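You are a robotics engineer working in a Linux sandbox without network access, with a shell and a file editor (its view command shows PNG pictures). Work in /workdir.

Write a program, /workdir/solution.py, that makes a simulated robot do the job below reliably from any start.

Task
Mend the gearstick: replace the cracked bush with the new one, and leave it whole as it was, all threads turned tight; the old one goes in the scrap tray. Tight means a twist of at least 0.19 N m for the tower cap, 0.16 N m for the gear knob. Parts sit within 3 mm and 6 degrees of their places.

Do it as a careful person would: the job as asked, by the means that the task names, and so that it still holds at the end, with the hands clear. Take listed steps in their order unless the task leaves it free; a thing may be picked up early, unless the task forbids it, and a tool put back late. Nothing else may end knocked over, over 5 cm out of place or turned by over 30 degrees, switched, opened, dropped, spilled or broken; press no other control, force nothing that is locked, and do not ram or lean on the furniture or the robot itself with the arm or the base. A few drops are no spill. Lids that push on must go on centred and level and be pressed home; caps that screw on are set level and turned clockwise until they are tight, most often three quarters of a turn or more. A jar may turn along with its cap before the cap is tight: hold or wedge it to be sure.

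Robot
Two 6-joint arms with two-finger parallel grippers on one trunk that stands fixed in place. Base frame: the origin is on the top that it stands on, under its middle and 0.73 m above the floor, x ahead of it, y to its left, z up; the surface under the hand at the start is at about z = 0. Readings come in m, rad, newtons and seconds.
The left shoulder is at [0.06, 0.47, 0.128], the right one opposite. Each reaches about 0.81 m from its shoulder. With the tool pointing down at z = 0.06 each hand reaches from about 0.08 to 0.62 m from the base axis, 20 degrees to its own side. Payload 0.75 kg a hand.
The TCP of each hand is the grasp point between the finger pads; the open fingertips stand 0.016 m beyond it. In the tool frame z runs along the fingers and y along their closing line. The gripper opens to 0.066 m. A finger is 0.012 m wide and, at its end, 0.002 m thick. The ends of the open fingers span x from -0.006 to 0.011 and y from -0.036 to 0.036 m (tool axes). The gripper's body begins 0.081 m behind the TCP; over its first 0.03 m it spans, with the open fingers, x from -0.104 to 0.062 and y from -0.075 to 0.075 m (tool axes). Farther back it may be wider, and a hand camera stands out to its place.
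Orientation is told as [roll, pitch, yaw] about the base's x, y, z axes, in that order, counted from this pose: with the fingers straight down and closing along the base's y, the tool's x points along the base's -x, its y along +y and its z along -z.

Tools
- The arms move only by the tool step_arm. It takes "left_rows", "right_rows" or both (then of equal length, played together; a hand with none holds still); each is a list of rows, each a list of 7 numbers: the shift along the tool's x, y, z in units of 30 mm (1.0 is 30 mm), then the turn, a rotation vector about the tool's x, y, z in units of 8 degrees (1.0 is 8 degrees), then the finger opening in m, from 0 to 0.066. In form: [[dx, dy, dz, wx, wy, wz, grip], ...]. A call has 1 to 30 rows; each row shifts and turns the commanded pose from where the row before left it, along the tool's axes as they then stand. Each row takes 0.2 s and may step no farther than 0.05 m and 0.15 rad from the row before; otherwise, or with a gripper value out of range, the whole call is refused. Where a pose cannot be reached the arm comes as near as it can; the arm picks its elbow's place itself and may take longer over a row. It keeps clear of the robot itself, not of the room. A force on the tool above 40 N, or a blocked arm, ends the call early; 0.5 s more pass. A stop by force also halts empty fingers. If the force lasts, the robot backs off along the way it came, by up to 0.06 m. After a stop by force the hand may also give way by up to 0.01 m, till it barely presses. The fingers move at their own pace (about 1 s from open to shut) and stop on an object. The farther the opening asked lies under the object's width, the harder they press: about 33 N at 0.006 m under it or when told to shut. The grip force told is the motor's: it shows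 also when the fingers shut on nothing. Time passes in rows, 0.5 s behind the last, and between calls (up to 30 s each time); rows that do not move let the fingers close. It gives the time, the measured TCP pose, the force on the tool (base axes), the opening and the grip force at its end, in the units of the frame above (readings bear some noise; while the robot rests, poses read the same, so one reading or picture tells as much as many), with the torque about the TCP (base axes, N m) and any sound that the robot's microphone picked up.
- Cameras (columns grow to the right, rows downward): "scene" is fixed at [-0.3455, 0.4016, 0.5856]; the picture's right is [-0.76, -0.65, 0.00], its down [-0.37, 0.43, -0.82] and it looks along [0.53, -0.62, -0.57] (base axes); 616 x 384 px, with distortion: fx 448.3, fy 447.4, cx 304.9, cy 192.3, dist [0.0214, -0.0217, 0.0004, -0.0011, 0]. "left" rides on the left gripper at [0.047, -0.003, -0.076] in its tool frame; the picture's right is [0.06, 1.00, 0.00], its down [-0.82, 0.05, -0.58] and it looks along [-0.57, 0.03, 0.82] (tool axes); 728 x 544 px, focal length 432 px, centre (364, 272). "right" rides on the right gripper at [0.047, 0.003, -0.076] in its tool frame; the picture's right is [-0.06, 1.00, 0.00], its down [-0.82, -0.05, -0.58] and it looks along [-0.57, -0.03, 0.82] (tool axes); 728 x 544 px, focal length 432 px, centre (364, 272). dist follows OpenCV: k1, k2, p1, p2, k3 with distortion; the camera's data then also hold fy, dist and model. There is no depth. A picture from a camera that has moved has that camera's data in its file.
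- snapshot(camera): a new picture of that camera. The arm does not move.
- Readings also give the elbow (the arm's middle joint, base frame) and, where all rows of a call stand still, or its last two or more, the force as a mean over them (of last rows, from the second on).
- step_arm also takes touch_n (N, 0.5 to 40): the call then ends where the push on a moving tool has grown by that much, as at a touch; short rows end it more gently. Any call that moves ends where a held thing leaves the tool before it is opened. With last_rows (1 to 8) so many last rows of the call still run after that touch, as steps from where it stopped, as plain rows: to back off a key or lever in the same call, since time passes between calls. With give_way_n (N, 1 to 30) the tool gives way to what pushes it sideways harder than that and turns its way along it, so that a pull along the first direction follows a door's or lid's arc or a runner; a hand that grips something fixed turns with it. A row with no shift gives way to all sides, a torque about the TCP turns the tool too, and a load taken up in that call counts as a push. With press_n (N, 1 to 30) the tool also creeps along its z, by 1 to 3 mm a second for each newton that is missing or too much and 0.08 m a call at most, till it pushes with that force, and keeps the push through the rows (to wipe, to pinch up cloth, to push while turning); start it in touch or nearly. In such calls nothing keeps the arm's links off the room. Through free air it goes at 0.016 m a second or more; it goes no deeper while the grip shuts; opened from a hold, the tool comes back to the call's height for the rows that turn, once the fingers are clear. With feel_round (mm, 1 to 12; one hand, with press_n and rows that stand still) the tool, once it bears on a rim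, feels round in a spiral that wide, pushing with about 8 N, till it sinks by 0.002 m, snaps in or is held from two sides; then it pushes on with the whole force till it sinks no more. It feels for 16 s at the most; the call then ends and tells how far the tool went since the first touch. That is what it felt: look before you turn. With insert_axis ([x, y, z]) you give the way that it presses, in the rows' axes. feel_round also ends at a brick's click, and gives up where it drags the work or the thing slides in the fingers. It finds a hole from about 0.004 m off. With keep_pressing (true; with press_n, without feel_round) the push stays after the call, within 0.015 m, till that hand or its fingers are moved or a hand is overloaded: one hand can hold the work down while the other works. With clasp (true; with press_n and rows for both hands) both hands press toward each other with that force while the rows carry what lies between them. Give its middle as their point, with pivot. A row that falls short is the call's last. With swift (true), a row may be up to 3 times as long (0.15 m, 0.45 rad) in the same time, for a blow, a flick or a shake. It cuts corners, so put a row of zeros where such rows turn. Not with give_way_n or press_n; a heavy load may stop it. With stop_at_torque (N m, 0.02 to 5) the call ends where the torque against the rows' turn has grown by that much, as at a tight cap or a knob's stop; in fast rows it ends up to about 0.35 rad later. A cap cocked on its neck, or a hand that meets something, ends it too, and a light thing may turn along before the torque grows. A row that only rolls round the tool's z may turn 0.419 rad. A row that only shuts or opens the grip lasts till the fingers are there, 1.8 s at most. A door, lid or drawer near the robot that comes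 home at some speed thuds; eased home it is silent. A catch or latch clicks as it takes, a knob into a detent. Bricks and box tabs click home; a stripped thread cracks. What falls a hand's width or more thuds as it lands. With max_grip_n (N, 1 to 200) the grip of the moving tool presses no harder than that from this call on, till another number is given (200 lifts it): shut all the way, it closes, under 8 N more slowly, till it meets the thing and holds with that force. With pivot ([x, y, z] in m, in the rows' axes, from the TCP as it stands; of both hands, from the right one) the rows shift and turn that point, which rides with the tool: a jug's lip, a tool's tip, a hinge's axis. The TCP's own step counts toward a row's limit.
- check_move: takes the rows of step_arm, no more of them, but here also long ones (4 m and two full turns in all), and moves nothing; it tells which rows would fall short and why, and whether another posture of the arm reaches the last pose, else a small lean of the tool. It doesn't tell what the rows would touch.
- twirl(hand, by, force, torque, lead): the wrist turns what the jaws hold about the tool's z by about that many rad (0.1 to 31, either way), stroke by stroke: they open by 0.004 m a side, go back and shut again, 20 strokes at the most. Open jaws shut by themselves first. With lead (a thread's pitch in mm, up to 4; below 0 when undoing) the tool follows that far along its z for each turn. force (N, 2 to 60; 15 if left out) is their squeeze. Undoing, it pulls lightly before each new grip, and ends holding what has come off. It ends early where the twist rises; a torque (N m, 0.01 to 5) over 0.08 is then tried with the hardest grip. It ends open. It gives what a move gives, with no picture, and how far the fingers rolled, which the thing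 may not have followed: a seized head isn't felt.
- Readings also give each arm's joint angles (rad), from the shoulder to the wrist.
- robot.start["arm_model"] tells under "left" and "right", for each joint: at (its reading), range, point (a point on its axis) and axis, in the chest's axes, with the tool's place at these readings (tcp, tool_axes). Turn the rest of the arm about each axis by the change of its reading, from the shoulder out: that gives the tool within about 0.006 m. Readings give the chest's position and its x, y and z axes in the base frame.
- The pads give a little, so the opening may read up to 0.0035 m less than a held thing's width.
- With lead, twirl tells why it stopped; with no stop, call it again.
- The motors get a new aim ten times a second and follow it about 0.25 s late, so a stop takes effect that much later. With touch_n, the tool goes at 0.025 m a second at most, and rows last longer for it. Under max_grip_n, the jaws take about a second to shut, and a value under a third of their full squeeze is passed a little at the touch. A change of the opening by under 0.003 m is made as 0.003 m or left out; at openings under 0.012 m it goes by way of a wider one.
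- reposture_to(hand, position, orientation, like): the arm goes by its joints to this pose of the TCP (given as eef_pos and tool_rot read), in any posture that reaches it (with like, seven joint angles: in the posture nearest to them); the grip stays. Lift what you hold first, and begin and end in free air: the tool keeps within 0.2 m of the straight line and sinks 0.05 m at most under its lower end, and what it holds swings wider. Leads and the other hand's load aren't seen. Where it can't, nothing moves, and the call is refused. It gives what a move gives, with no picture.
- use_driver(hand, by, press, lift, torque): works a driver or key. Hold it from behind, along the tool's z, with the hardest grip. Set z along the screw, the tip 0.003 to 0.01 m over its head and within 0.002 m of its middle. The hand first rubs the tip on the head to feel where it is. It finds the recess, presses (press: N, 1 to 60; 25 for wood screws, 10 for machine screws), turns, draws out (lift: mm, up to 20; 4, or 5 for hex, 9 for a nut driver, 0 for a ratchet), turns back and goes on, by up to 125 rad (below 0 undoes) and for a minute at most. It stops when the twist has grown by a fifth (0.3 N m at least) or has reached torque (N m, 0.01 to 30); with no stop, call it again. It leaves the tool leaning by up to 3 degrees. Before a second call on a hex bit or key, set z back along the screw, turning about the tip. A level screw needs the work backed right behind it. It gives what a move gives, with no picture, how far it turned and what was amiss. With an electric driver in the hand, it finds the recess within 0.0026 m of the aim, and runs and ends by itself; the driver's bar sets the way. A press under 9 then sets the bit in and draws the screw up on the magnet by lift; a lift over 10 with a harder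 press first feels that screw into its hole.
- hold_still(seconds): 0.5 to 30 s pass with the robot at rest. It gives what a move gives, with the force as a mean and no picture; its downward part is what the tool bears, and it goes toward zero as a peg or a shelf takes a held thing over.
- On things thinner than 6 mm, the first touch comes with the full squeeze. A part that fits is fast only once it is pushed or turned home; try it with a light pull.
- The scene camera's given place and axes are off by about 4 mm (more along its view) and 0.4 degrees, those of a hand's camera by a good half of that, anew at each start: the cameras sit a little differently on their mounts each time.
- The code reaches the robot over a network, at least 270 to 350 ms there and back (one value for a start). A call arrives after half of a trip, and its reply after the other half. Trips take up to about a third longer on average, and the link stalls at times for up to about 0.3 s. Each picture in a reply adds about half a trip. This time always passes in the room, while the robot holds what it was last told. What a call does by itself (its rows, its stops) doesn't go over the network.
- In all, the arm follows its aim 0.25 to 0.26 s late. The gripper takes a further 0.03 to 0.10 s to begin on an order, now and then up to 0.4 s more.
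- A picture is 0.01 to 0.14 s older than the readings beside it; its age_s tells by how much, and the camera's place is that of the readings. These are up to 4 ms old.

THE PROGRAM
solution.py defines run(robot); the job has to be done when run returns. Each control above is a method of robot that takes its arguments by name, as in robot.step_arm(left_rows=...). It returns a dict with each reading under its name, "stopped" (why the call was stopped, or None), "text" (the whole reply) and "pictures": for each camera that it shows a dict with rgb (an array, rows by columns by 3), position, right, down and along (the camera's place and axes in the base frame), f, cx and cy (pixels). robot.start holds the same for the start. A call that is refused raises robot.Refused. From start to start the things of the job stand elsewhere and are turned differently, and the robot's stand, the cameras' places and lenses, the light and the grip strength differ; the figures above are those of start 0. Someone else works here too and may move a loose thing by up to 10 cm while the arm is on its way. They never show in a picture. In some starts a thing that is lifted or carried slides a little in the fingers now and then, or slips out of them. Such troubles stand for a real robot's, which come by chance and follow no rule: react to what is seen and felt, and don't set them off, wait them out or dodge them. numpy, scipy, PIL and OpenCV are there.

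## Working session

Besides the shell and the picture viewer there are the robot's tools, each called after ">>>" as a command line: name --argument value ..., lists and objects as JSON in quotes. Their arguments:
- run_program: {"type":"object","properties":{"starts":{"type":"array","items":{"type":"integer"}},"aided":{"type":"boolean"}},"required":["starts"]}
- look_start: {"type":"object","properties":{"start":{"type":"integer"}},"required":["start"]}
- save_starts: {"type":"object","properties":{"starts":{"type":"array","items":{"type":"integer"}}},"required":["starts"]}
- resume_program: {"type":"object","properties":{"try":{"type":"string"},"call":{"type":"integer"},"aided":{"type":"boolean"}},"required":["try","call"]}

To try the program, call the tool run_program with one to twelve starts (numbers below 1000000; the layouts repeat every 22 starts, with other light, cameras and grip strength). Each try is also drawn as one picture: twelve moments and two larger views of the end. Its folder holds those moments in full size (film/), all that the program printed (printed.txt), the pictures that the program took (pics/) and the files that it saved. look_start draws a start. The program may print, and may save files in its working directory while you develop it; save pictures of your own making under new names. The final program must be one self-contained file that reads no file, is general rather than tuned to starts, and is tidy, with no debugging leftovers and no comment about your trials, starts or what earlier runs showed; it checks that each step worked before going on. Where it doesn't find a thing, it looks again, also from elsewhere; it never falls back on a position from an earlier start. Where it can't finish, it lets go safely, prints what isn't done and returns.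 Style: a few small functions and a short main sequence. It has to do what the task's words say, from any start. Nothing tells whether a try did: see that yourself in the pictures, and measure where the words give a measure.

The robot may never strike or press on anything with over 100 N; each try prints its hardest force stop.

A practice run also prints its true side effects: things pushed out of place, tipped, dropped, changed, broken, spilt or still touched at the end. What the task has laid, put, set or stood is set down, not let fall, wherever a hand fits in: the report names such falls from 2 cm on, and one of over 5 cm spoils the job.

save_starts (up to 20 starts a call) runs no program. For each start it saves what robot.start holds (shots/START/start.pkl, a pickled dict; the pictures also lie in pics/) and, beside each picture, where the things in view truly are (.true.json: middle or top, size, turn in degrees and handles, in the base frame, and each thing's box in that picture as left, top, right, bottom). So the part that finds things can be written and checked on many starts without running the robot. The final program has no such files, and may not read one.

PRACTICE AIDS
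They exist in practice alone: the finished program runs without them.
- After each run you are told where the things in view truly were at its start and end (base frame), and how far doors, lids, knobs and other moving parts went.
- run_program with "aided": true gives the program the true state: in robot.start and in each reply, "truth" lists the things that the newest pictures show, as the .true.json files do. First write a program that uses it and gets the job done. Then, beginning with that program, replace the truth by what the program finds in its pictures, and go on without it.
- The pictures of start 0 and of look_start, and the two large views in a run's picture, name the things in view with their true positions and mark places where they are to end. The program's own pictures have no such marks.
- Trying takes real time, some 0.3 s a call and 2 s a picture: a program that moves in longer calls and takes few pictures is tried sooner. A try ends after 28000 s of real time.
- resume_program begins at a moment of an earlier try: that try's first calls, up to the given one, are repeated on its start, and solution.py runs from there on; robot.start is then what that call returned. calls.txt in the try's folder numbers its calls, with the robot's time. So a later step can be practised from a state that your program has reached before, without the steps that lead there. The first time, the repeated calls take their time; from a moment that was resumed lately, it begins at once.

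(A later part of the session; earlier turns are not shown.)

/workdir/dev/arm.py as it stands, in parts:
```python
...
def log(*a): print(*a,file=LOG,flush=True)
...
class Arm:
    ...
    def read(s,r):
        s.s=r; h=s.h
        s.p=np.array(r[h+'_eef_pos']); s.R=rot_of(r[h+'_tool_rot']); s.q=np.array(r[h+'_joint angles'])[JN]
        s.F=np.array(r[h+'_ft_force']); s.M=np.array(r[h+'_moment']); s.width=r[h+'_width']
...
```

View /workdir/pics/m1.png

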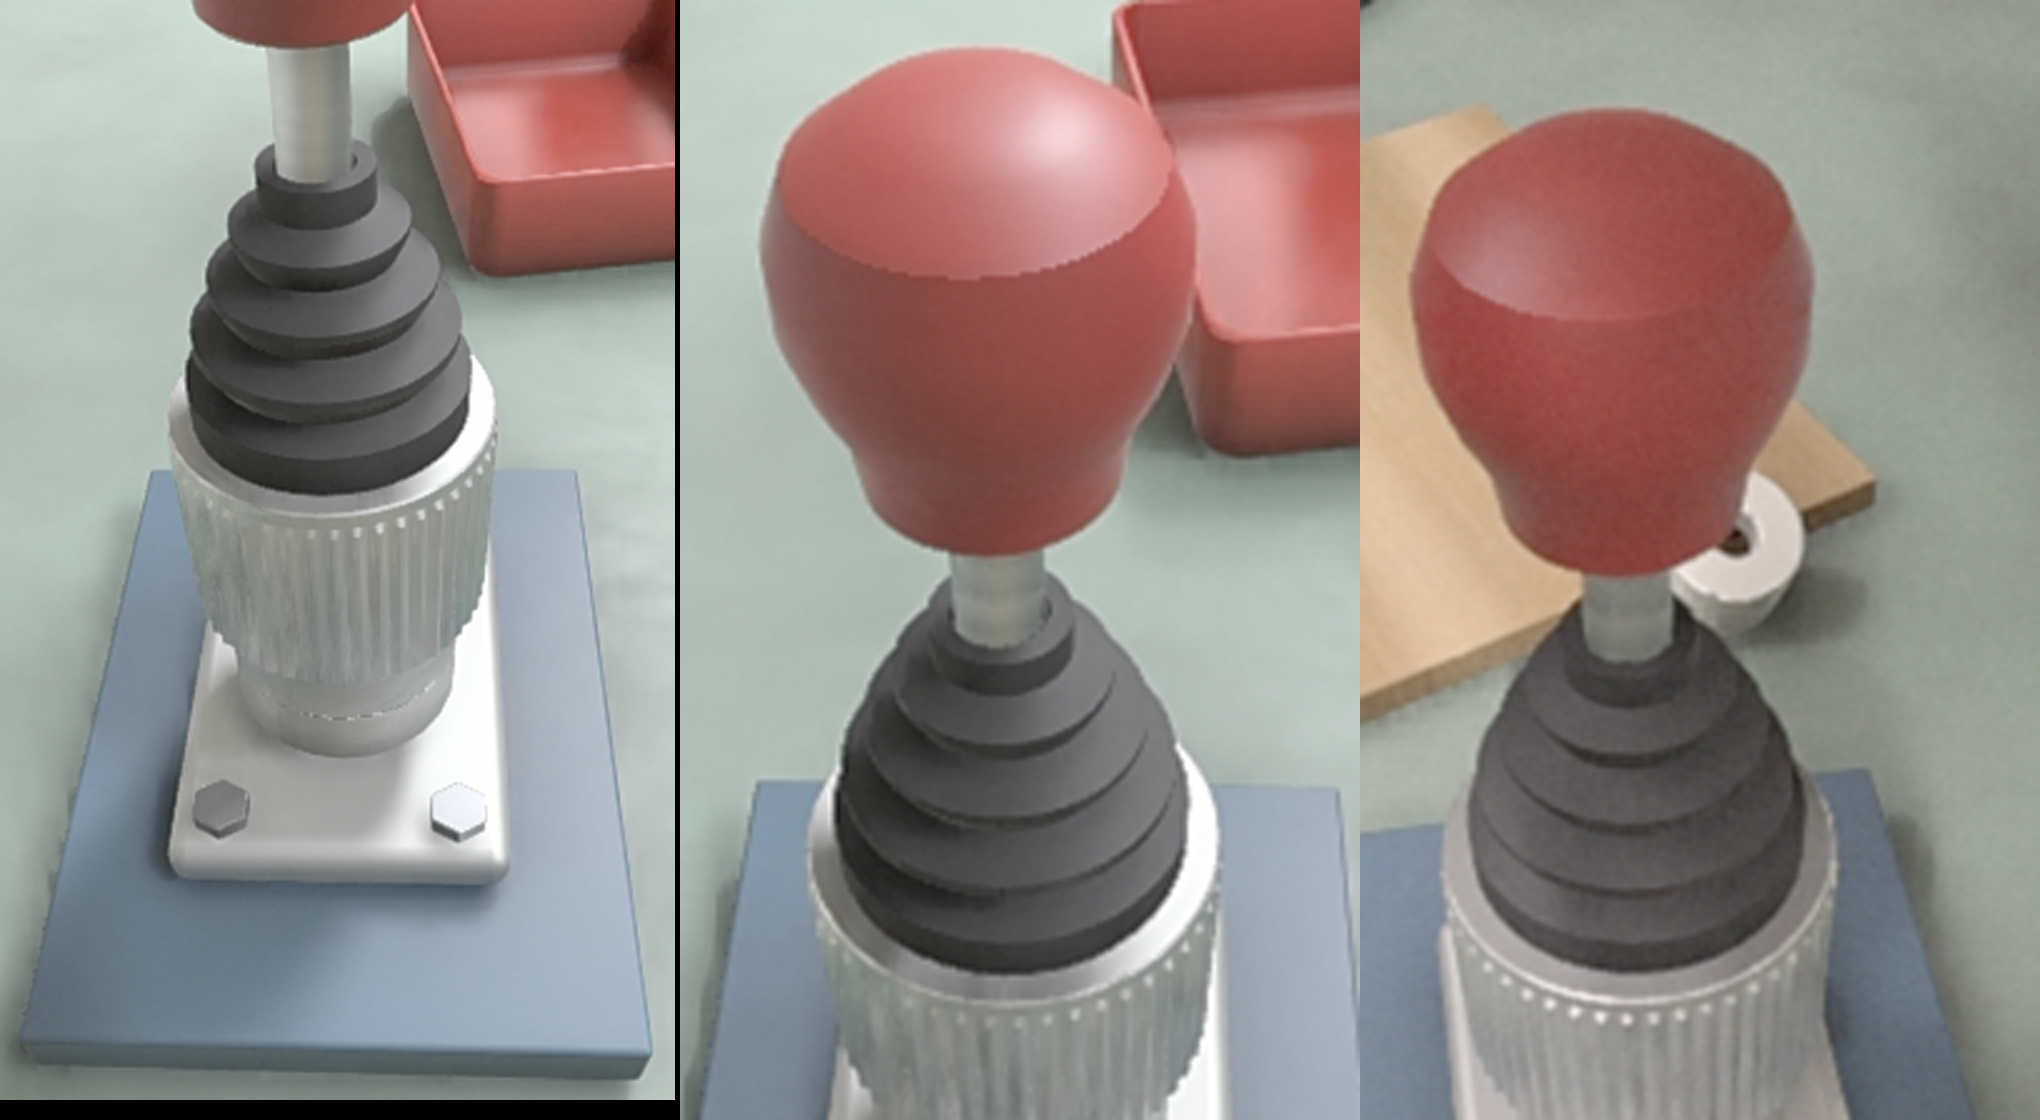

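```bash
cd /workdir; cat > dev/vis.py <<'EOF'
import cv2
import numpy as np
from scipy.spatial.transform import Rotation
FOCAL, CENTRE, SHAPE = 432.3, np.array([363.5, 271.5]), (544, 728)
def turn(v): return Rotation.from_rotvec(v).as_matrix()
def rotvec(R): return Rotation.from_matrix(R).as_rotvec()
def pose(R=np.eye(3), p=(0, 0, 0)):
    T = np.eye(4); T[:3, :3], T[:3, 3] = R, p
    return T
inv=np.linalg.inv
def apply(T, points): return points @ T[:3, :3].T + T[:3, 3]
def project(points): return points[..., :2] / np.maximum(points[..., 2:], 1e-3) * FOCAL + CENTRE
def lathe(*profile):
    a = np.linspace(0, 2 * np.pi, 48, endpoint=False)
    return np.vstack([np.c_[r * np.cos(a), r * np.sin(a), np.full(48, z)] for z, r in profile]) / 1000
def block(x,y,*heights): return np.array([[i*x,j*y,z] for z in heights for i in(-1,1) for j in(-1,1)])/1000
def paint(mask, points, grow=0):
    hull = (cv2.convexHull(np.clip(project(points),-3000,3000).astype(np.float32)) * 8).astype(np.int32)
    cv2.fillConvexPoly(mask, hull, 1, shift=3)
    if grow: cv2.polylines(mask, [hull], True, 1, 2 * grow, shift=3)
    return mask
def rim(body, hidden, step=3):
    hull = body[cv2.convexHull(project(body).astype(np.float32), returnPoints=False)[:, 0]]
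    hull = np.vstack([hull, hull[:1]])
    side = np.diff(project(hull), axis=0)
    length = np.r_[0, np.cumsum(np.hypot(*side.T))]
    at = np.arange(step / 2, min(length[-1], 5000), step)
    p = np.stack([np.interp(at, length, c) for c in hull.T], 1)
    n = side[np.searchsorted(length, at) - 1] @ [[0, -1], [1, 0]]
    u, v = np.round(project(p)).astype(int).T
    seen = (u > 3) & (u < SHAPE[1] - 4) & (v > 3) & (v < SHAPE[0] - 4)
    seen[seen] = hidden[v[seen], u[seen]] == 0
    return np.c_[p, n / np.hypot(*n.T)[:, None]][seen]
def outline(shapes, T, hidden):
    """Visible edge points (camera frame) and their outward normals in the picture; nearest shape first."""
    edges, height, owner = [], inv(T)[2, 3], []
    for k,(solids, tops, bottoms) in enumerate(shapes):
        mask = np.zeros(SHAPE, np.uint8)
        for body in solids: paint(mask, apply(T, body))
        inside = cv2.erode(mask, None, iterations=2) | hidden
        edges += [rim(apply(T, body), inside) for body in solids]
        faces = [f for f in tops if f[0, 2] < height] + [f for f in bottoms if f[0, 2] > height]
        edges += [rim(apply(T, face), hidden | 1 - inside) for face in faces]
        hidden = hidden | cv2.dilate(mask, None, iterations=2)
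        owner+=[k]*(sum(map(len,edges))-len(owner))
    edges = np.vstack(edges); outline.owner=np.array(owner)
    return edges[:, :3], edges[:, 3:]
def prepare(rgb): return cv2.GaussianBlur(np.sqrt(rgb.astype(np.float32)), (0, 0), 0.7)
def nearest_edges(image, pixels, normals, reach):
    """How far along each normal the strongest nearby edge lies, and its strength."""
    t = np.arange(-reach - 1, reach + 1.1, 0.5)
    line = pixels[:, None] + t[:, None] * normals[:, None]
    along = (normals @ [[0, 1], [-1, 0]])[:, None]
    colours = sum(cv2.remap(image, (line + k * along).astype(np.float32), None, cv2.INTER_LINEAR, borderMode=cv2.BORDER_REPLICATE) for k in (-1.5, 0, 1.5)) / 3
    slope = np.linalg.norm(colours[:, 2:] - colours[:, :-2], axis=2)
    a, b, c = slope[:, :-2], slope[:, 1:-1], slope[:, 2:]
    t = t[2:-2]
    merit = np.minimum(b, 1.5) * (b >= a) * (b >= c) * np.exp(-(t / reach) ** 2)
    best = np.arange(len(b)), merit.argmax(1)
    shift = (a - c)[best] / np.minimum((a + c - 2 * b)[best], -1e-6) / 4
    return t[best[1]] + np.clip(shift, -0.25, 0.25), b[best] * (merit[best] > 0)
def fit(image, camera, shapes, guess, spread, hidden, reaches=(12, 9, 6, 4, 3, 2, 2)):
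    """Pose of the shapes whose outlines best match the picture's edges; spread is the doubt about the guess."""
    T, view = guess.copy(), inv(camera)
    for reach in reaches:
        points, normals = outline(shapes, view @ T, hidden)
        if len(points) < 12: return T, 0.0
        offset, strength = nearest_edges(image, project(points), normals, reach)
        pull = np.c_[normals, -(normals * points[:, :2]).sum(1) / points[:, 2]] * FOCAL / points[:, 2:] @ view[:3, :3]
        J = np.c_[pull, np.cross(apply(camera, points) - T[:3, 3], pull)]
        back = np.r_[guess[:3, 3] - T[:3, 3], rotvec(guess[:3, :3] @ T[:3, :3].T)]
        x, stiff = np.zeros(6), np.diag(1 / np.square(spread))
        for scale in np.array([2, 1, 0.6, 0.4, 0.3, 0.25]) * reach:
            w = np.minimum(strength, 1) / (1 + ((offset - J @ x) / scale) ** 2) ** 2 / (0.5*reach)**2
            x = np.linalg.solve(J.T * w @ J + stiff, J.T * w @ offset + stiff @ back)
        T = pose(turn(x[3:]) @ T[:3, :3], T[:3, 3] + x[:3])
    fit.cov=inv(J.T * w @ J + stiff)
    return T, np.mean((abs(offset - J @ x) < 1) * np.minimum(strength / 0.5, 1))
def mount(hand):
    s=1 if hand=='left' else -1
    C=np.array([[0.06*s,0.9982,0],[-0.8165,0.049*s,-0.575],[-0.574,0.0345*s,0.818]]).T
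    return pose(Rotation.from_matrix(C).as_matrix(),[0.047,-0.003*s,-0.0765])
def tool_of(s,h): return pose(Rotation.from_euler('xyz',s[h+'_tool_rot']).as_matrix()@np.diag([-1.,1,-1]),s[h+'_eef_pos'])
def overlay(rgb,camera,shapes,T,hidden,zoom=1,crop=None,col=(255,255,0)):
    p,n=outline(shapes,inv(camera)@T,hidden)
    uv=project(p); im=(255*(rgb/255.)**0.7).astype(np.uint8)
    if crop and len(uv):
        c=np.clip(((uv.min(0)+uv.max(0))/2-crop/2).astype(int),0,np.array(SHAPE[::-1])-crop); im=im[c[1]:c[1]+crop,c[0]:c[0]+crop]; uv=uv-c
    im=cv2.resize(im,None,fx=zoom,fy=zoom,interpolation=cv2.INTER_CUBIC)
    for u,v in (uv+.5)*zoom-.5: cv2.circle(im,(int(round(u)),int(round(v))),0 if zoom<2 else 1,col,-1)
    return im[::-1,::-1]
def sheet(ims,cols,name='pics/m1.png'):
    h=max(i.shape[0] for i in ims); w=max(i.shape[1] for i in ims)
    W=np.zeros((h*((len(ims)+cols-1)//cols),w*cols,3),np.uint8)
    for k,i in enumerate(ims): W[k//cols*h:k//cols*h+i.shape[0],k%cols*w:k%cols*w+i.shape[1]]=i
    cv2.imwrite(name,W[...,::-1])
NONE=np.zeros(SHAPE,np.uint8)
np.set_printoptions(precision=2,suppress=True,linewidth=200)
import pickle
D,keys,V=pickle.load(open('/workdir/dev/fd.pkl','rb'))
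def cam_mount(k,h):
    d=D[keys.index((k,h))]; M=mount(h); M[:3,3]+=d[:3]/1000; M[:3,:3]=turn(np.radians(d[3:]))@M[:3,:3]; return M
def finger_mask(M,w):
    m=NONE.copy()
    for sg in(1,-1):
        P=np.array([[-23.86,6.09,-46.0],[-1.69,-0.15,14.46],[7.02,-0.08,14.54],[8.12,2.09,14.21],[15.76,18.21,-23.33],[25,60,-40],[-35,60,-50],[-35,8,-62]])
        paint(m,apply(inv(M),(P/1000+[0,w/2,0])*[1,sg,1]),3)
    return m
EOF
cp /tmp/fd.pkl dev/fd.pkl
cat > dev/t1.py <<'EOF'
import sys,pickle; sys.path.insert(0,'dev')
from vis import *
def S(solids,tops=(),bottoms=()): return [lathe(*s) for s in solids],[lathe(t) for t in tops],[lathe(t) for t in bottoms]
PLATE=([block(55,75,0,12)],[block(54.5,74.5,12)],[])
KNOB=S([[(150.3,13),(160,13)],[(158,13),(168,17.5),(175,19),(182,16.5),(186,10),(188.5,3)]])
GAITER=S([[(94,22),(99,22)],[(106,20)],[(113,17)],[(120,12.5)],[(126,8),(132,8)]])
CAP=S([[(54,26.2),(92,26.2),(94,24)]])
ROD=S([[(132,5),(151,5)]])
G={2:(.18,-.015),5:(.18,.035),7:(.18,-.015),10:(.13,-.015)}
ALL=[KNOB,ROD,GAITER,CAP,PLATE]
if __name__=='__main__':
  ims=[];out={}
  for k in G:
    for i,(s,r,h) in enumerate(pickle.load(open(f'runs/024_start{k}/log.pkl','rb'))):
        M=cam_mount(k,h); tool=tool_of(s,h); cam=tool@M
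        rgb=r['pictures'][h]['rgb']; im=prepare(rgb)
        hid=finger_mask(M,s[h+'_width'])
        T0=pose(p=[*G[k],0])
        best=None
        guesses=[pose(p=[G[k][0]+dx,G[k][1]+dy,0]) for dx in(-.015,0,.015) for dy in(-.015,0,.015)]+([T] if i%10 else [])
        for g in guesses:
            T,sc=fit(im,cam,ALL,g,[.02]*3+[.1]*3,hid,(20,16,12,9,6,4,3,2,2))
            if best is None or sc>best[1]: best=T,sc
        T,sc=best; out[k,i]=inv(cam)@T
        E=T0@inv(T)  # true = E @ read
        tt=E@tool
        if k in(2,7): print(k,h,(tool[:3,3]-[*G[k],0])*1e3,'dp',(tt[:3,3]-tool[:3,3])*1e3,'drot',np.degrees(rotvec(E[:3,:3])),'sc %.2f'%sc)
        if k==2: ims.append(overlay(rgb,cam,ALL,T,hid)[:,190:540])
  sheet(ims[:10],5); pickle.dump(out,open('/tmp/poses.pkl','wb'))
EOF
time python3 dev/t1.py
```

```text
2 left [  3.4 198.6 267.2] dp [-3.11 -7.68 -0.77] drot [-1.2  -1.71 -1.49] sc 0.82
2 left [  0.4 121.4 207.3] dp [-3.59 -8.35 -1.88] drot [-1.31 -1.58 -1.8 ] sc 0.81
2 left [ -2.3  88.  210.8] dp [-4.07 -8.15 -2.2 ] drot [-1.52 -1.36 -1.67] sc 0.82
2 left [  0.7  52.2 212.2] dp [-4.57 -8.61 -2.85] drot [-1.59 -1.31 -1.3 ] sc 0.81
2 left [  0.9  20.  219.9] dp [-4.66 -8.4  -2.99] drot [-1.55 -1.29 -1.34] sc 0.87
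2 left [-48.   34.2 218.1] dp [-4.64 -8.17 -2.16] drot [-1.94 -0.69 -1.69] sc 0.79
2 left [ 44.4  44.7 221.6] dp [-4.11 -7.93 -1.96] drot [-1.22 -1.57 -1.52] sc 0.71
2 left [  0.   99.9 221.4] dp [-3.79 -8.47 -2.04] drot [-1.42 -1.46 -1.68] sc 0.83
2 left [ -1.1  99.8 128.8] dp [-4.   -8.25 -0.47] drot [-0.89 -1.08 -2.06] sc 0.81
2 left [ -2.   99.8 189.8] dp [-4.04 -8.47 -2.16] drot [-1.35 -1.41 -1.78] sc 0.78
2 right [   2.2 -201.2  263.7] dp [-6.63  8.05  1.1 ] drot [ 2.41  0.69 -5.03] sc 0.85
2 right [  -0.5 -121.8  212.7] dp [-7.07  8.45  0.37] drot [ 2.34  0.96 -5.32] sc 0.82
2 right [  0.5 -89.2 211.6] dp [-7.29  8.68 -0.19] drot [ 2.3   1.14 -5.36] sc 0.84
2 right [  1.  -46.8 209.6] dp [-7.22  7.88 -0.5 ] drot [ 2.59  1.27 -5.42] sc 0.81
2 right [ -0.2 -18.5 219.2] dp [-6.99  7.23 -0.41] drot [ 2.65  1.32 -5.43] sc 0.84
2 right [-45.1 -40.6 222.1] dp [-7.44  7.74 -0.27] drot [ 2.76  1.8  -5.36] sc 0.74
2 right [ 39.  -41.7 220.1] dp [-6.47  8.12 -0.62] drot [ 2.28  0.81 -4.76] sc 0.81
2 right [  3.  -99.1 221.4] dp [-7.34  8.71  0.05] drot [ 2.31  1.04 -5.28] sc 0.85
2 right [   0.4 -102.2  128.1] dp [-6.99  8.24  1.49] drot [ 1.83  1.08 -5.69] sc 0.78
2 right [ -2.5 -98.6 192.1] dp [-7.19  8.33 -0.23] drot [ 2.35  1.   -5.42] sc 0.80
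7 left [  4.2 201.  267.8] dp [-7.18 -5.57  1.71] drot [-2.26  1.47 -2.38] sc 0.83
7 left [ -1.8 120.4 210. ] dp [-6.62 -5.76  0.96] drot [-2.13  1.78 -2.01] sc 0.81
7 left [ -0.2  90.9 210.2] dp [-6.48 -5.81  0.66] drot [-2.05  1.92 -2.22] sc 0.82
7 left [  0.9  50.4 209.4] dp [-6.91 -5.96 -0.32] drot [-2.11  1.83 -2.09] sc 0.78
7 left [  0.7  19.7 221.1] dp [-6.27 -4.53  0.5 ] drot [-2.36  1.88 -2.25] sc 0.87
7 left [-47.5  37.3 219.1] dp [-6.82 -4.48  1.5 ] drot [-2.2   2.38 -2.39] sc 0.74
7 left [ 41.   41.9 221.5] dp [-6.12 -5.2   0.43] drot [-2.09  1.35 -2.97] sc 0.77
7 left [  1.5  99.1 220.2] dp [-6.4  -5.4   0.77] drot [-2.18  1.81 -2.19] sc 0.81
7 left [ -0.1 101.3 128.5] dp [-6.5  -6.23  2.15] drot [-1.59  1.84 -1.61] sc 0.81
7 left [ -0.1  97.6 193.9] dp [-6.43 -5.99  0.63] drot [-2.12  1.83 -2.01] sc 0.79
7 right [   1.  -200.3  264.6] dp [-3.57  6.27  1.15] drot [ 1.51 -1.05 -1.08] sc 0.86
7 right [   0.8 -121.4  210.4] dp [-5.    6.69  0.3 ] drot [ 1.61 -0.8  -1.01] sc 0.81
7 right [  0.  -89.1 212.2] dp [-5.09  7.5  -0.05] drot [ 1.59 -0.81 -1.04] sc 0.83
7 right [  0.6 -48.  208.8] dp [-5.73  7.05 -0.55] drot [ 1.79 -0.7  -1.21] sc 0.81
7 right [ -0.7 -20.2 219.8] dp [-5.79  6.45 -0.66] drot [ 1.97 -0.59 -1.16] sc 0.86
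7 right [-45.8 -38.1 221. ] dp [-5.48  6.98 -0.3 ] drot [ 2.26 -0.12 -1.33] sc 0.75
7 right [ 40.  -43.3 219.7] dp [-5.09  6.88 -0.54] drot [ 1.49 -0.99 -1.07] sc 0.77
7 right [  2.5 -98.9 222.5] dp [-5.27  7.2  -0.06] drot [ 1.58 -0.81 -1.03] sc 0.84
7 right [   0.5 -100.   126.9] dp [-5.48  7.49  1.39] drot [ 1.02 -0.67 -0.84] sc 0.79
7 right [ -0.9 -99.7 189.1] dp [-5.39  6.77 -0.18] drot [ 1.57 -0.85 -1.05] sc 0.80
real	0m39.456s
user	0m38.901s
sys	0m0.178s
```

View /workdir/pics/m1.png

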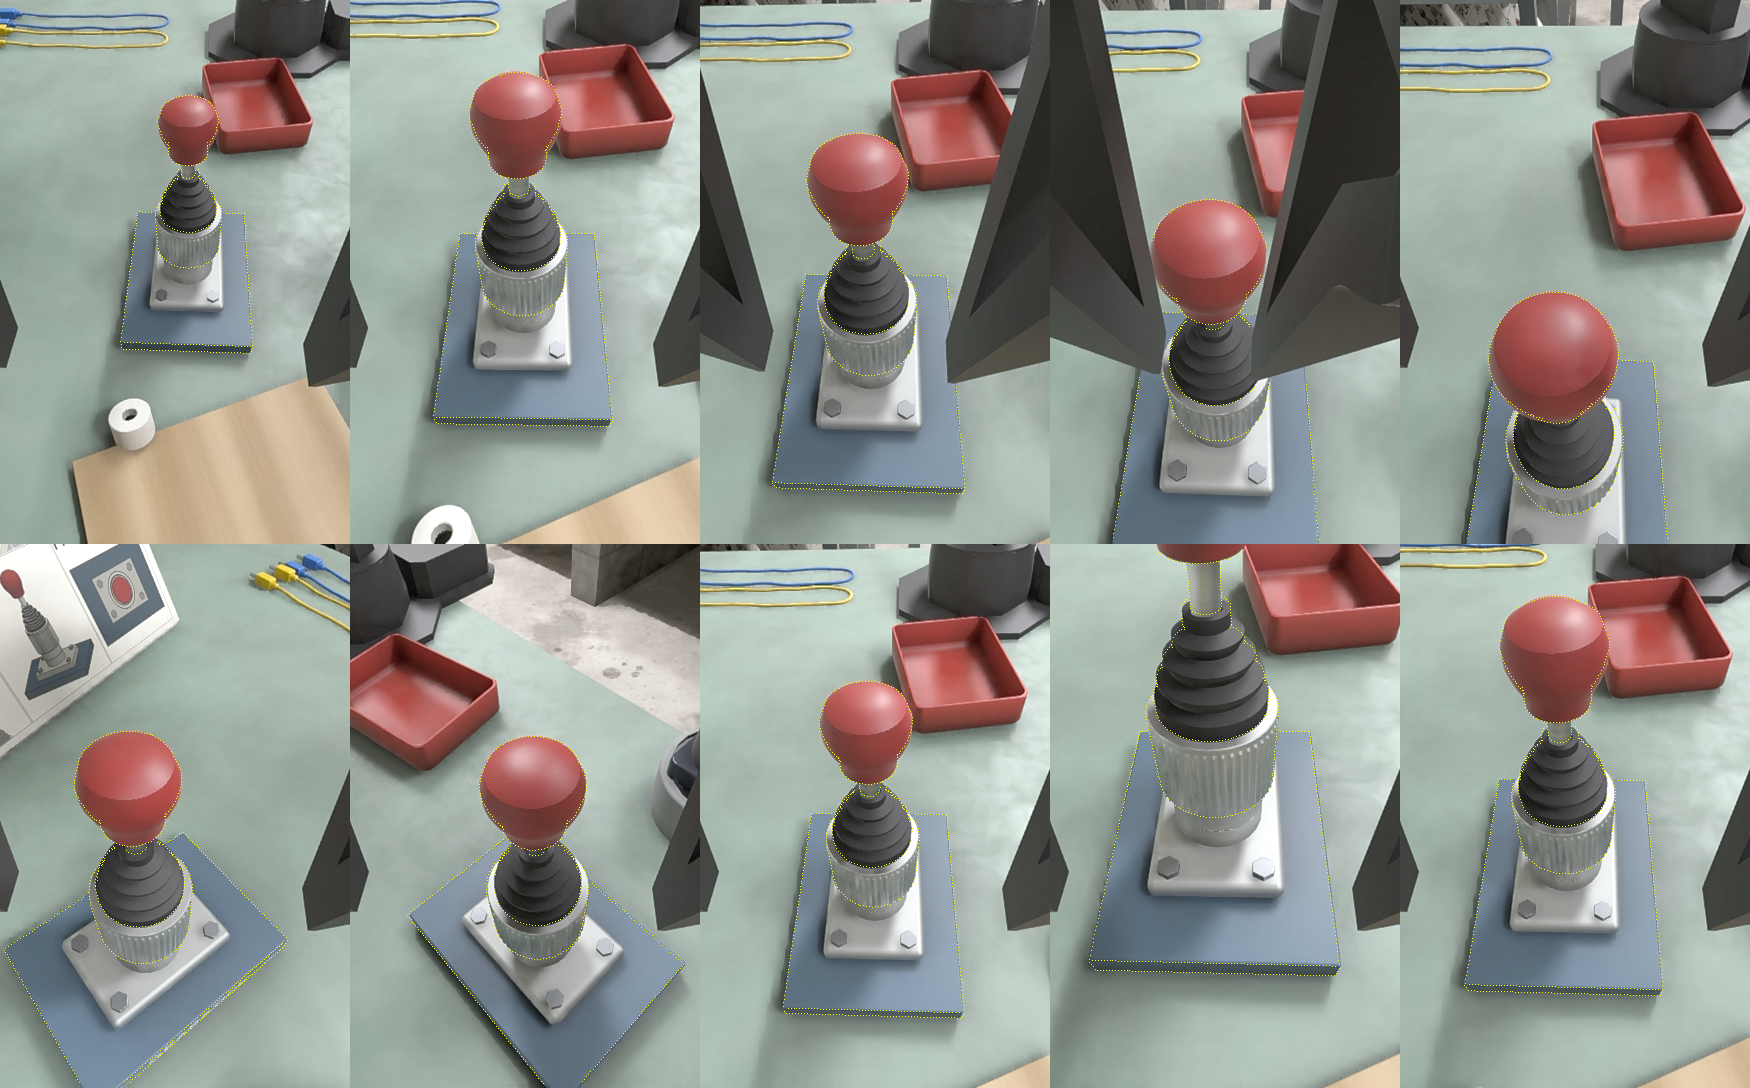

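```bash
cd /workdir; cat > dev/ba.py <<'EOF'
import sys,pickle; sys.path.insert(0,'dev')
from vis import *
from scipy.spatial import cKDTree
def S(solids,tops=(),bottoms=()): return [lathe(*s) for s in solids],[lathe(t) for t in tops],[lathe(t) for t in bottoms]
def adjust(build,x0,views,spread,iters=6,prior=1.0,reach=2):
    "views: list of [image,T(cam<-obj),hidden]"
    x=np.array(x0,float); x0=x.copy()
    for it in range(iters):
        H=np.diag(np.ones(len(x))/np.square(prior)); g=H@(x0-x); scs=[]
        shapes=build(x); pert=[build(x+0.3*e) for e in np.eye(len(x))]
        for v in views:
            im,T,hid=v[:3]
            T,sc=fit(im,np.eye(4),shapes,T,spread,hid,(3,2,2)); v[1]=T; scs.append(sc)
            P,N=outline(shapes,T,hid); uv=project(P)
            o,st=nearest_edges(im,uv,N,reach)
            w=np.minimum(st,1)/(1+(o/0.8)**2)**2/4
            pull=np.c_[N,-(N*P[:,:2]).sum(1)/P[:,2]]*FOCAL/P[:,2:]
            Jp=np.c_[pull,np.cross(P-T[:3,3],pull)]
            Jx=[]
            for sh in pert:
                P2,N2=outline(sh,T,hid); u2=project(P2); d,i=cKDTree(np.c_[u2,N2*5]).query(np.c_[uv,N*5])
                Jx.append(((u2[i]-uv)*(N+N2[i])/2).sum(1)*(d<3.5)/0.3)
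            Jx=np.array(Jx).T
            A=Jp.T*w@Jp+np.diag(1/np.square(spread)); B=Jp.T*w@Jx; K=np.linalg.solve(A,B).T
            H+=Jx.T*w@Jx-K@B; g+=Jx.T*w@o-K@(Jp.T*w@o)
        dx=np.linalg.solve(H,g); x=x+np.clip(dx,-.6,.6)
        print(it,'score %.3f'%np.mean(scs),'step %.2f'%abs(dx).max(),flush=True)
    return x
if __name__=='__main__':
    poses=pickle.load(open('/tmp/poses.pkl','rb')); views=[]
    for k in(2,5,7,10):
        for i,(s,r,h) in enumerate(pickle.load(open(f'runs/024_start{k}/log.pkl','rb'))):
            if i%10 in(1,4,5,6,8,9): views.append([prepare(r['pictures'][h]['rgb']),poses[k,i],finger_mask(cam_mount(k,h),s[h+'_width'])])
    def prof(x):
        return dict(knob=[[(x[0],x[1]),(160,x[1])],[(158,x[2]),(168,x[3]),(175,x[4]),(x[5],x[6]),(186,x[7]),(x[8],3)]],
          gaiter=[[(94,x[9]),(x[10],x[9])],[(x[11],x[12])],[(x[13],x[14])],[(x[15],x[16])],[(126,x[17]),(x[18],x[17])]],
          cap=[[(x[19],x[20]),(x[21],x[20]),(94,x[22])]],plate=list(x[23:]))
    def build(x):
        p=prof(x); q=p['plate']
        return [S(p['knob']),S([[(132,5),(151,5)]]),S(p['gaiter']),S(p['cap']),([block(55,75,0,q[0])],[block(q[1],q[1]+20,q[0])],[])]
    x=adjust(build,[150.3,13,13,17.5,19,182,16.5,10,188.5, 22,99,106,20,113,17,120,12.5,8,132, 54,26.2,92,24, 12,54.5],views,[.02]*3+[.1]*3,iters=7)
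    print(prof([round(float(v),2) for v in x]))
EOF
time python3 dev/ba.py
```

```text
0 score 0.788 step 0.71
1 score 0.813 step 0.46
2 score 0.832 step 0.27
3 score 0.848 step 0.19
4 score 0.857 step 0.26
5 score 0.861 step 0.21
6 score 0.863 step 0.14
{'knob': [[(150.98, 12.85), (160, 12.85)], [(158, 14.06), (168, 18.22), (175, 18.94), (182.48, 16.53), (186, 11.88), (188.5, 3)]], 'gaiter': [[(94, 21.95), (99.48, 21.95)], [(106.94, 20.24)], [(113.54, 17.51)], [(120.16, 12.45)], [(126, 7.84), (131.49, 7.84)]], 'cap': [[(54.5, 26.41), (90.62, 26.41), (94, 24.1)]], 'plate': [12.64, 54.59]}
real	0m31.976s
user	0m30.591s
sys	0m0.230s
```

```bash
cd /workdir; cat > dev/t3.py <<'EOF'
import sys,pickle,os; sys.path.insert(0,'dev')
from vis import *
for run in('012','014','015','016','017','018','021'):
    f=f'runs/{run}_start8/log.pkl'
    if not os.path.exists(f): print(run,'none'); continue
    for i,(s,r,tag) in enumerate(pickle.load(open(f,'rb'))):
        h=list(r['pictures'])[0]
        if h=='scene': continue
        print(run,i,h[0],tag,np.round(np.array(s[h+'_eef_pos'])*1e3).astype(int),'w%d'%(s[h+'_width']*1e3),end=' | ')
    print()
EOF
python3 dev/t3.py
```

```text
012 0 l  [133 -13 188] w36 | 012 1 l  [132 -13 189] w36 | 012 2 l held [131 -14 226] w36 | 012 3 l low [260 121  34] w36 | 012 4 l down [260 119  28] w36 | 012 5 l open [260 120  28] w66 | 012 6 l above [257 125  74] w66 | 012 7 l look [132  75 203] w66 | 012 8 l look [131  33 193] w66 | 012 9 l over [131 -18 188] w66 | 012 10 l at gaiter [130 -17 111] w66 | 012 11 l gaiter held [131 -16 111] w43 | 012 12 l  [131 -15 113] w43 | 012 13 l  [130 -12 119] w43 | 012 14 l  [131 -11 122] w43 | 012 15 l held [132 -19 219] w43 | 012 16 l low [260  42  27] w43 | 012 17 l down [262  39  20] w43 | 012 18 l open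 [261  40  20] w66 | 012 19 l above [259  42  72] w66 | 012 20 l look [129  69 204] w66 | 012 21 l look [133  34 196] w66 | 012 22 l over [131 -18 188] w66 | 012 23 l at cap [131 -16 100] w66 | 012 24 l at cap [132 -20  84] w66 | 
014 0 l  [129 -14  88] w65 | 014 1 l  [130 -14  94] w51 | 014 2 l  [130 -14 112] w51 | 014 3 l  [130 -14 128] w51 | 014 4 l  [130 -14 144] w51 | 014 5 l  [129 -13 160] w51 | 014 6 l  [131 -13 174] w51 | 014 7 l  [130 -14 191] w51 | 014 8 l  [130 -15 203] w51 | 014 9 l held [130 -15 203] w51 | 014 10 l down [264 -47  27] w51 | 014 11 l above [259 -36  59] w65 | 014 12 l look [131  73 194] w65 | 014 13 l look [131  40 197] w65 | 014 14 l over [130 -15 188] w65 | 014 15 l at spring [130 -12 106] w65 | 
015 0 l  [131 -14  92] w40 | 015 1 l  [131 -16  92] w17 | 015 2 l  [131 -14 102] w17 | 015 3 l  [131 -13 123] w17 | 015 4 l  [130 -13 144] w17 | 015 5 l  [130 -13 165] w17 | 015 6 l  [130 -14 185] w17 | 015 7 l  [130 -13 203] w17 | 015 8 l held [130 -13 203] w17 | 015 9 l down [220  80  18] w17 | 015 10 l above [219  83  75] w40 | 015 11 l over [130 -13 208] w50 | 015 12 l at bush [130 -14  99] w50 | 015 13 l at bush [130 -14  89] w50 | 015 14 l at bush [130 -14  87] w50 | 015 15 l at bush [131 -14  81] w50 | 015 16 l at bush [131 -13  79] w50 | 015 17 l at bush [132 -16  79] w50 | 
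016 0 l  [130 -16  82] w50 | 016 1 l  [130 -15  82] w30 | 016 2 l  [130 -15  88] w30 | 016 3 l  [130 -15 106] w30 | 016 4 l  [130 -16 128] w30 | 016 5 l  [130 -17 153] w30 | 016 6 l  [130 -16 166] w30 | 016 7 l  [129 -15 188] w30 | 016 8 l look [129  34 199] w30 | 016 9 l look [131  14 157] w30 | 016 10 l look [130  13 120] w30 | 016 11 l  [130 -17 198] w30 | 016 12 l  [130 -17 180] w30 | 016 13 l  [129 -15 169] w30 | 016 14 l  [129 -17 162] w30 | 016 15 l  [129 -17 148] w30 | 016 16 l  [129 -16 137] w30 | 016 17 l  [130 -16 130] w30 | 016 18 l  [129 -15 118] w30 | 016 19 l  [129 -15 110] w30 | 016 20 l  [130 -15  98] w30 | 016 21 l  [130 -16  89] w30 | 016 22 l  [130 -14  88] w30 | 016 23 l  [130 -13  88] w45 | 
017 0 l  [219  80  92] w39 | 017 1 l  [222  83  15] w17 | 017 2 l  [130 -16 190] w17 | 017 3 l  [130 -14 190] w17 | 017 4 l  [130 -14 180] w17 | 017 5 l  [130 -13 170] w17 | 017 6 l  [130 -14 162] w17 | 017 7 l  [130 -14 150] w17 | 017 8 l  [131 -14 131] w17 | 017 9 l  [130 -14 111] w17 | 017 10 l  [130 -13  95] w17 | 017 11 l  [129 -14  95] w40 | 017 12 l  [259 -47  87] w66 | 017 13 l  [265 -47  28] w51 | 017 14 l  [130 -14 201] w51 | 017 15 l  [130 -14 200] w51 | 017 16 l  [130 -14 182] w51 | 017 17 l  [130 -14 162] w51 | 017 18 l  [130 -14 159] w51 | 017 19 l  [130 -15 145] w51 | 017 20 l  [130 -16 132] w51 | 017 21 l  [130 -15 115] w51 | 017 22 l  [130 -14 103] w51 | 017 23 l  [129 -14  96] w51 | 
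018 0 l  [129 -15 204] w51 | 018 1 l  [129 -14 205] w51 | 018 2 l  [128 -14 179] w51 | 018 3 l  [129 -14 166] w51 | 018 4 l  [130 -15 159] w51 | 018 5 l  [130 -15 145] w51 | 018 6 l  [130 -14 127] w51 | 018 7 l  [130 -13 117] w51 | 018 8 l  [130 -16 107] w51 | 018 9 l  [130 -15  99] w51 | 018 10 l  [130 -14  92] w51 | 018 11 l  [130 -14  89] w51 | 018 12 l  [130 -13  87] w51 | 018 13 l  [130 -13  86] w51 | 018 14 l  [130 -14  84] w51 | 
021 0 l  [262  37  98] w66 | 021 1 l  [263  38  17] w27 | 021 2 l  [130 -15 201] w27 | 021 3 l  [129 -14 200] w27 | 021 4 l  [129 -14 181] w27 | 021 5 l  [128 -14 171] w38 | 021 6 l  [128 -14 162] w42 | 021 7 l  [129 -13 150] w42 | 021 8 l  [131 -15 141] w42 | 021 9 l  [131 -14 129] w42 | 021 10 l  [129 -14 119] w42 | 021 11 l  [129 -14 118] w59 | 021 12 l  [260 114  92] w59 | 021 13 l  [260 119  22] w34 | 021 14 l  [130 -15 199] w34 | 021 15 l  [130 -15 199] w34 | 021 16 l  [130 -14 194] w34 | 
```

```bash
cd /workdir; cat > dev/t4.py <<'EOF'
import sys,pickle,os; sys.path.insert(0,'dev')
from vis import *
Ls={}
def get(run,i):
    if run not in Ls: Ls[run]=pickle.load(open(f'runs/{run}_start8/log.pkl','rb'))
    return Ls[run][i]
def z(run,i,x0=184,y0=110,w=360,h=434,zoom=1.3,g=0.7):
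    s,r,t=get(run,i); im=r['pictures']['left']['rgb'][::-1,::-1][y0:y0+h,x0:x0+w]
    im=cv2.resize((255*(im/255.)**g).astype(np.uint8),None,fx=zoom,fy=zoom,interpolation=cv2.INTER_CUBIC)
    cv2.putText(im,f'{run}/{i}',(3,14),0,0.5,(255,255,0)); return im
if __name__=='__main__':
  sheet([z('012',7),z('012',21),z('014',12),z('014',15),z('015',11),z('015',12),z('016',9),z('016',8),z('017',0),z('017',3),z('017',12),z('018',1)],4)
EOF
python3 dev/t4.py
```

```text
(no output)
```

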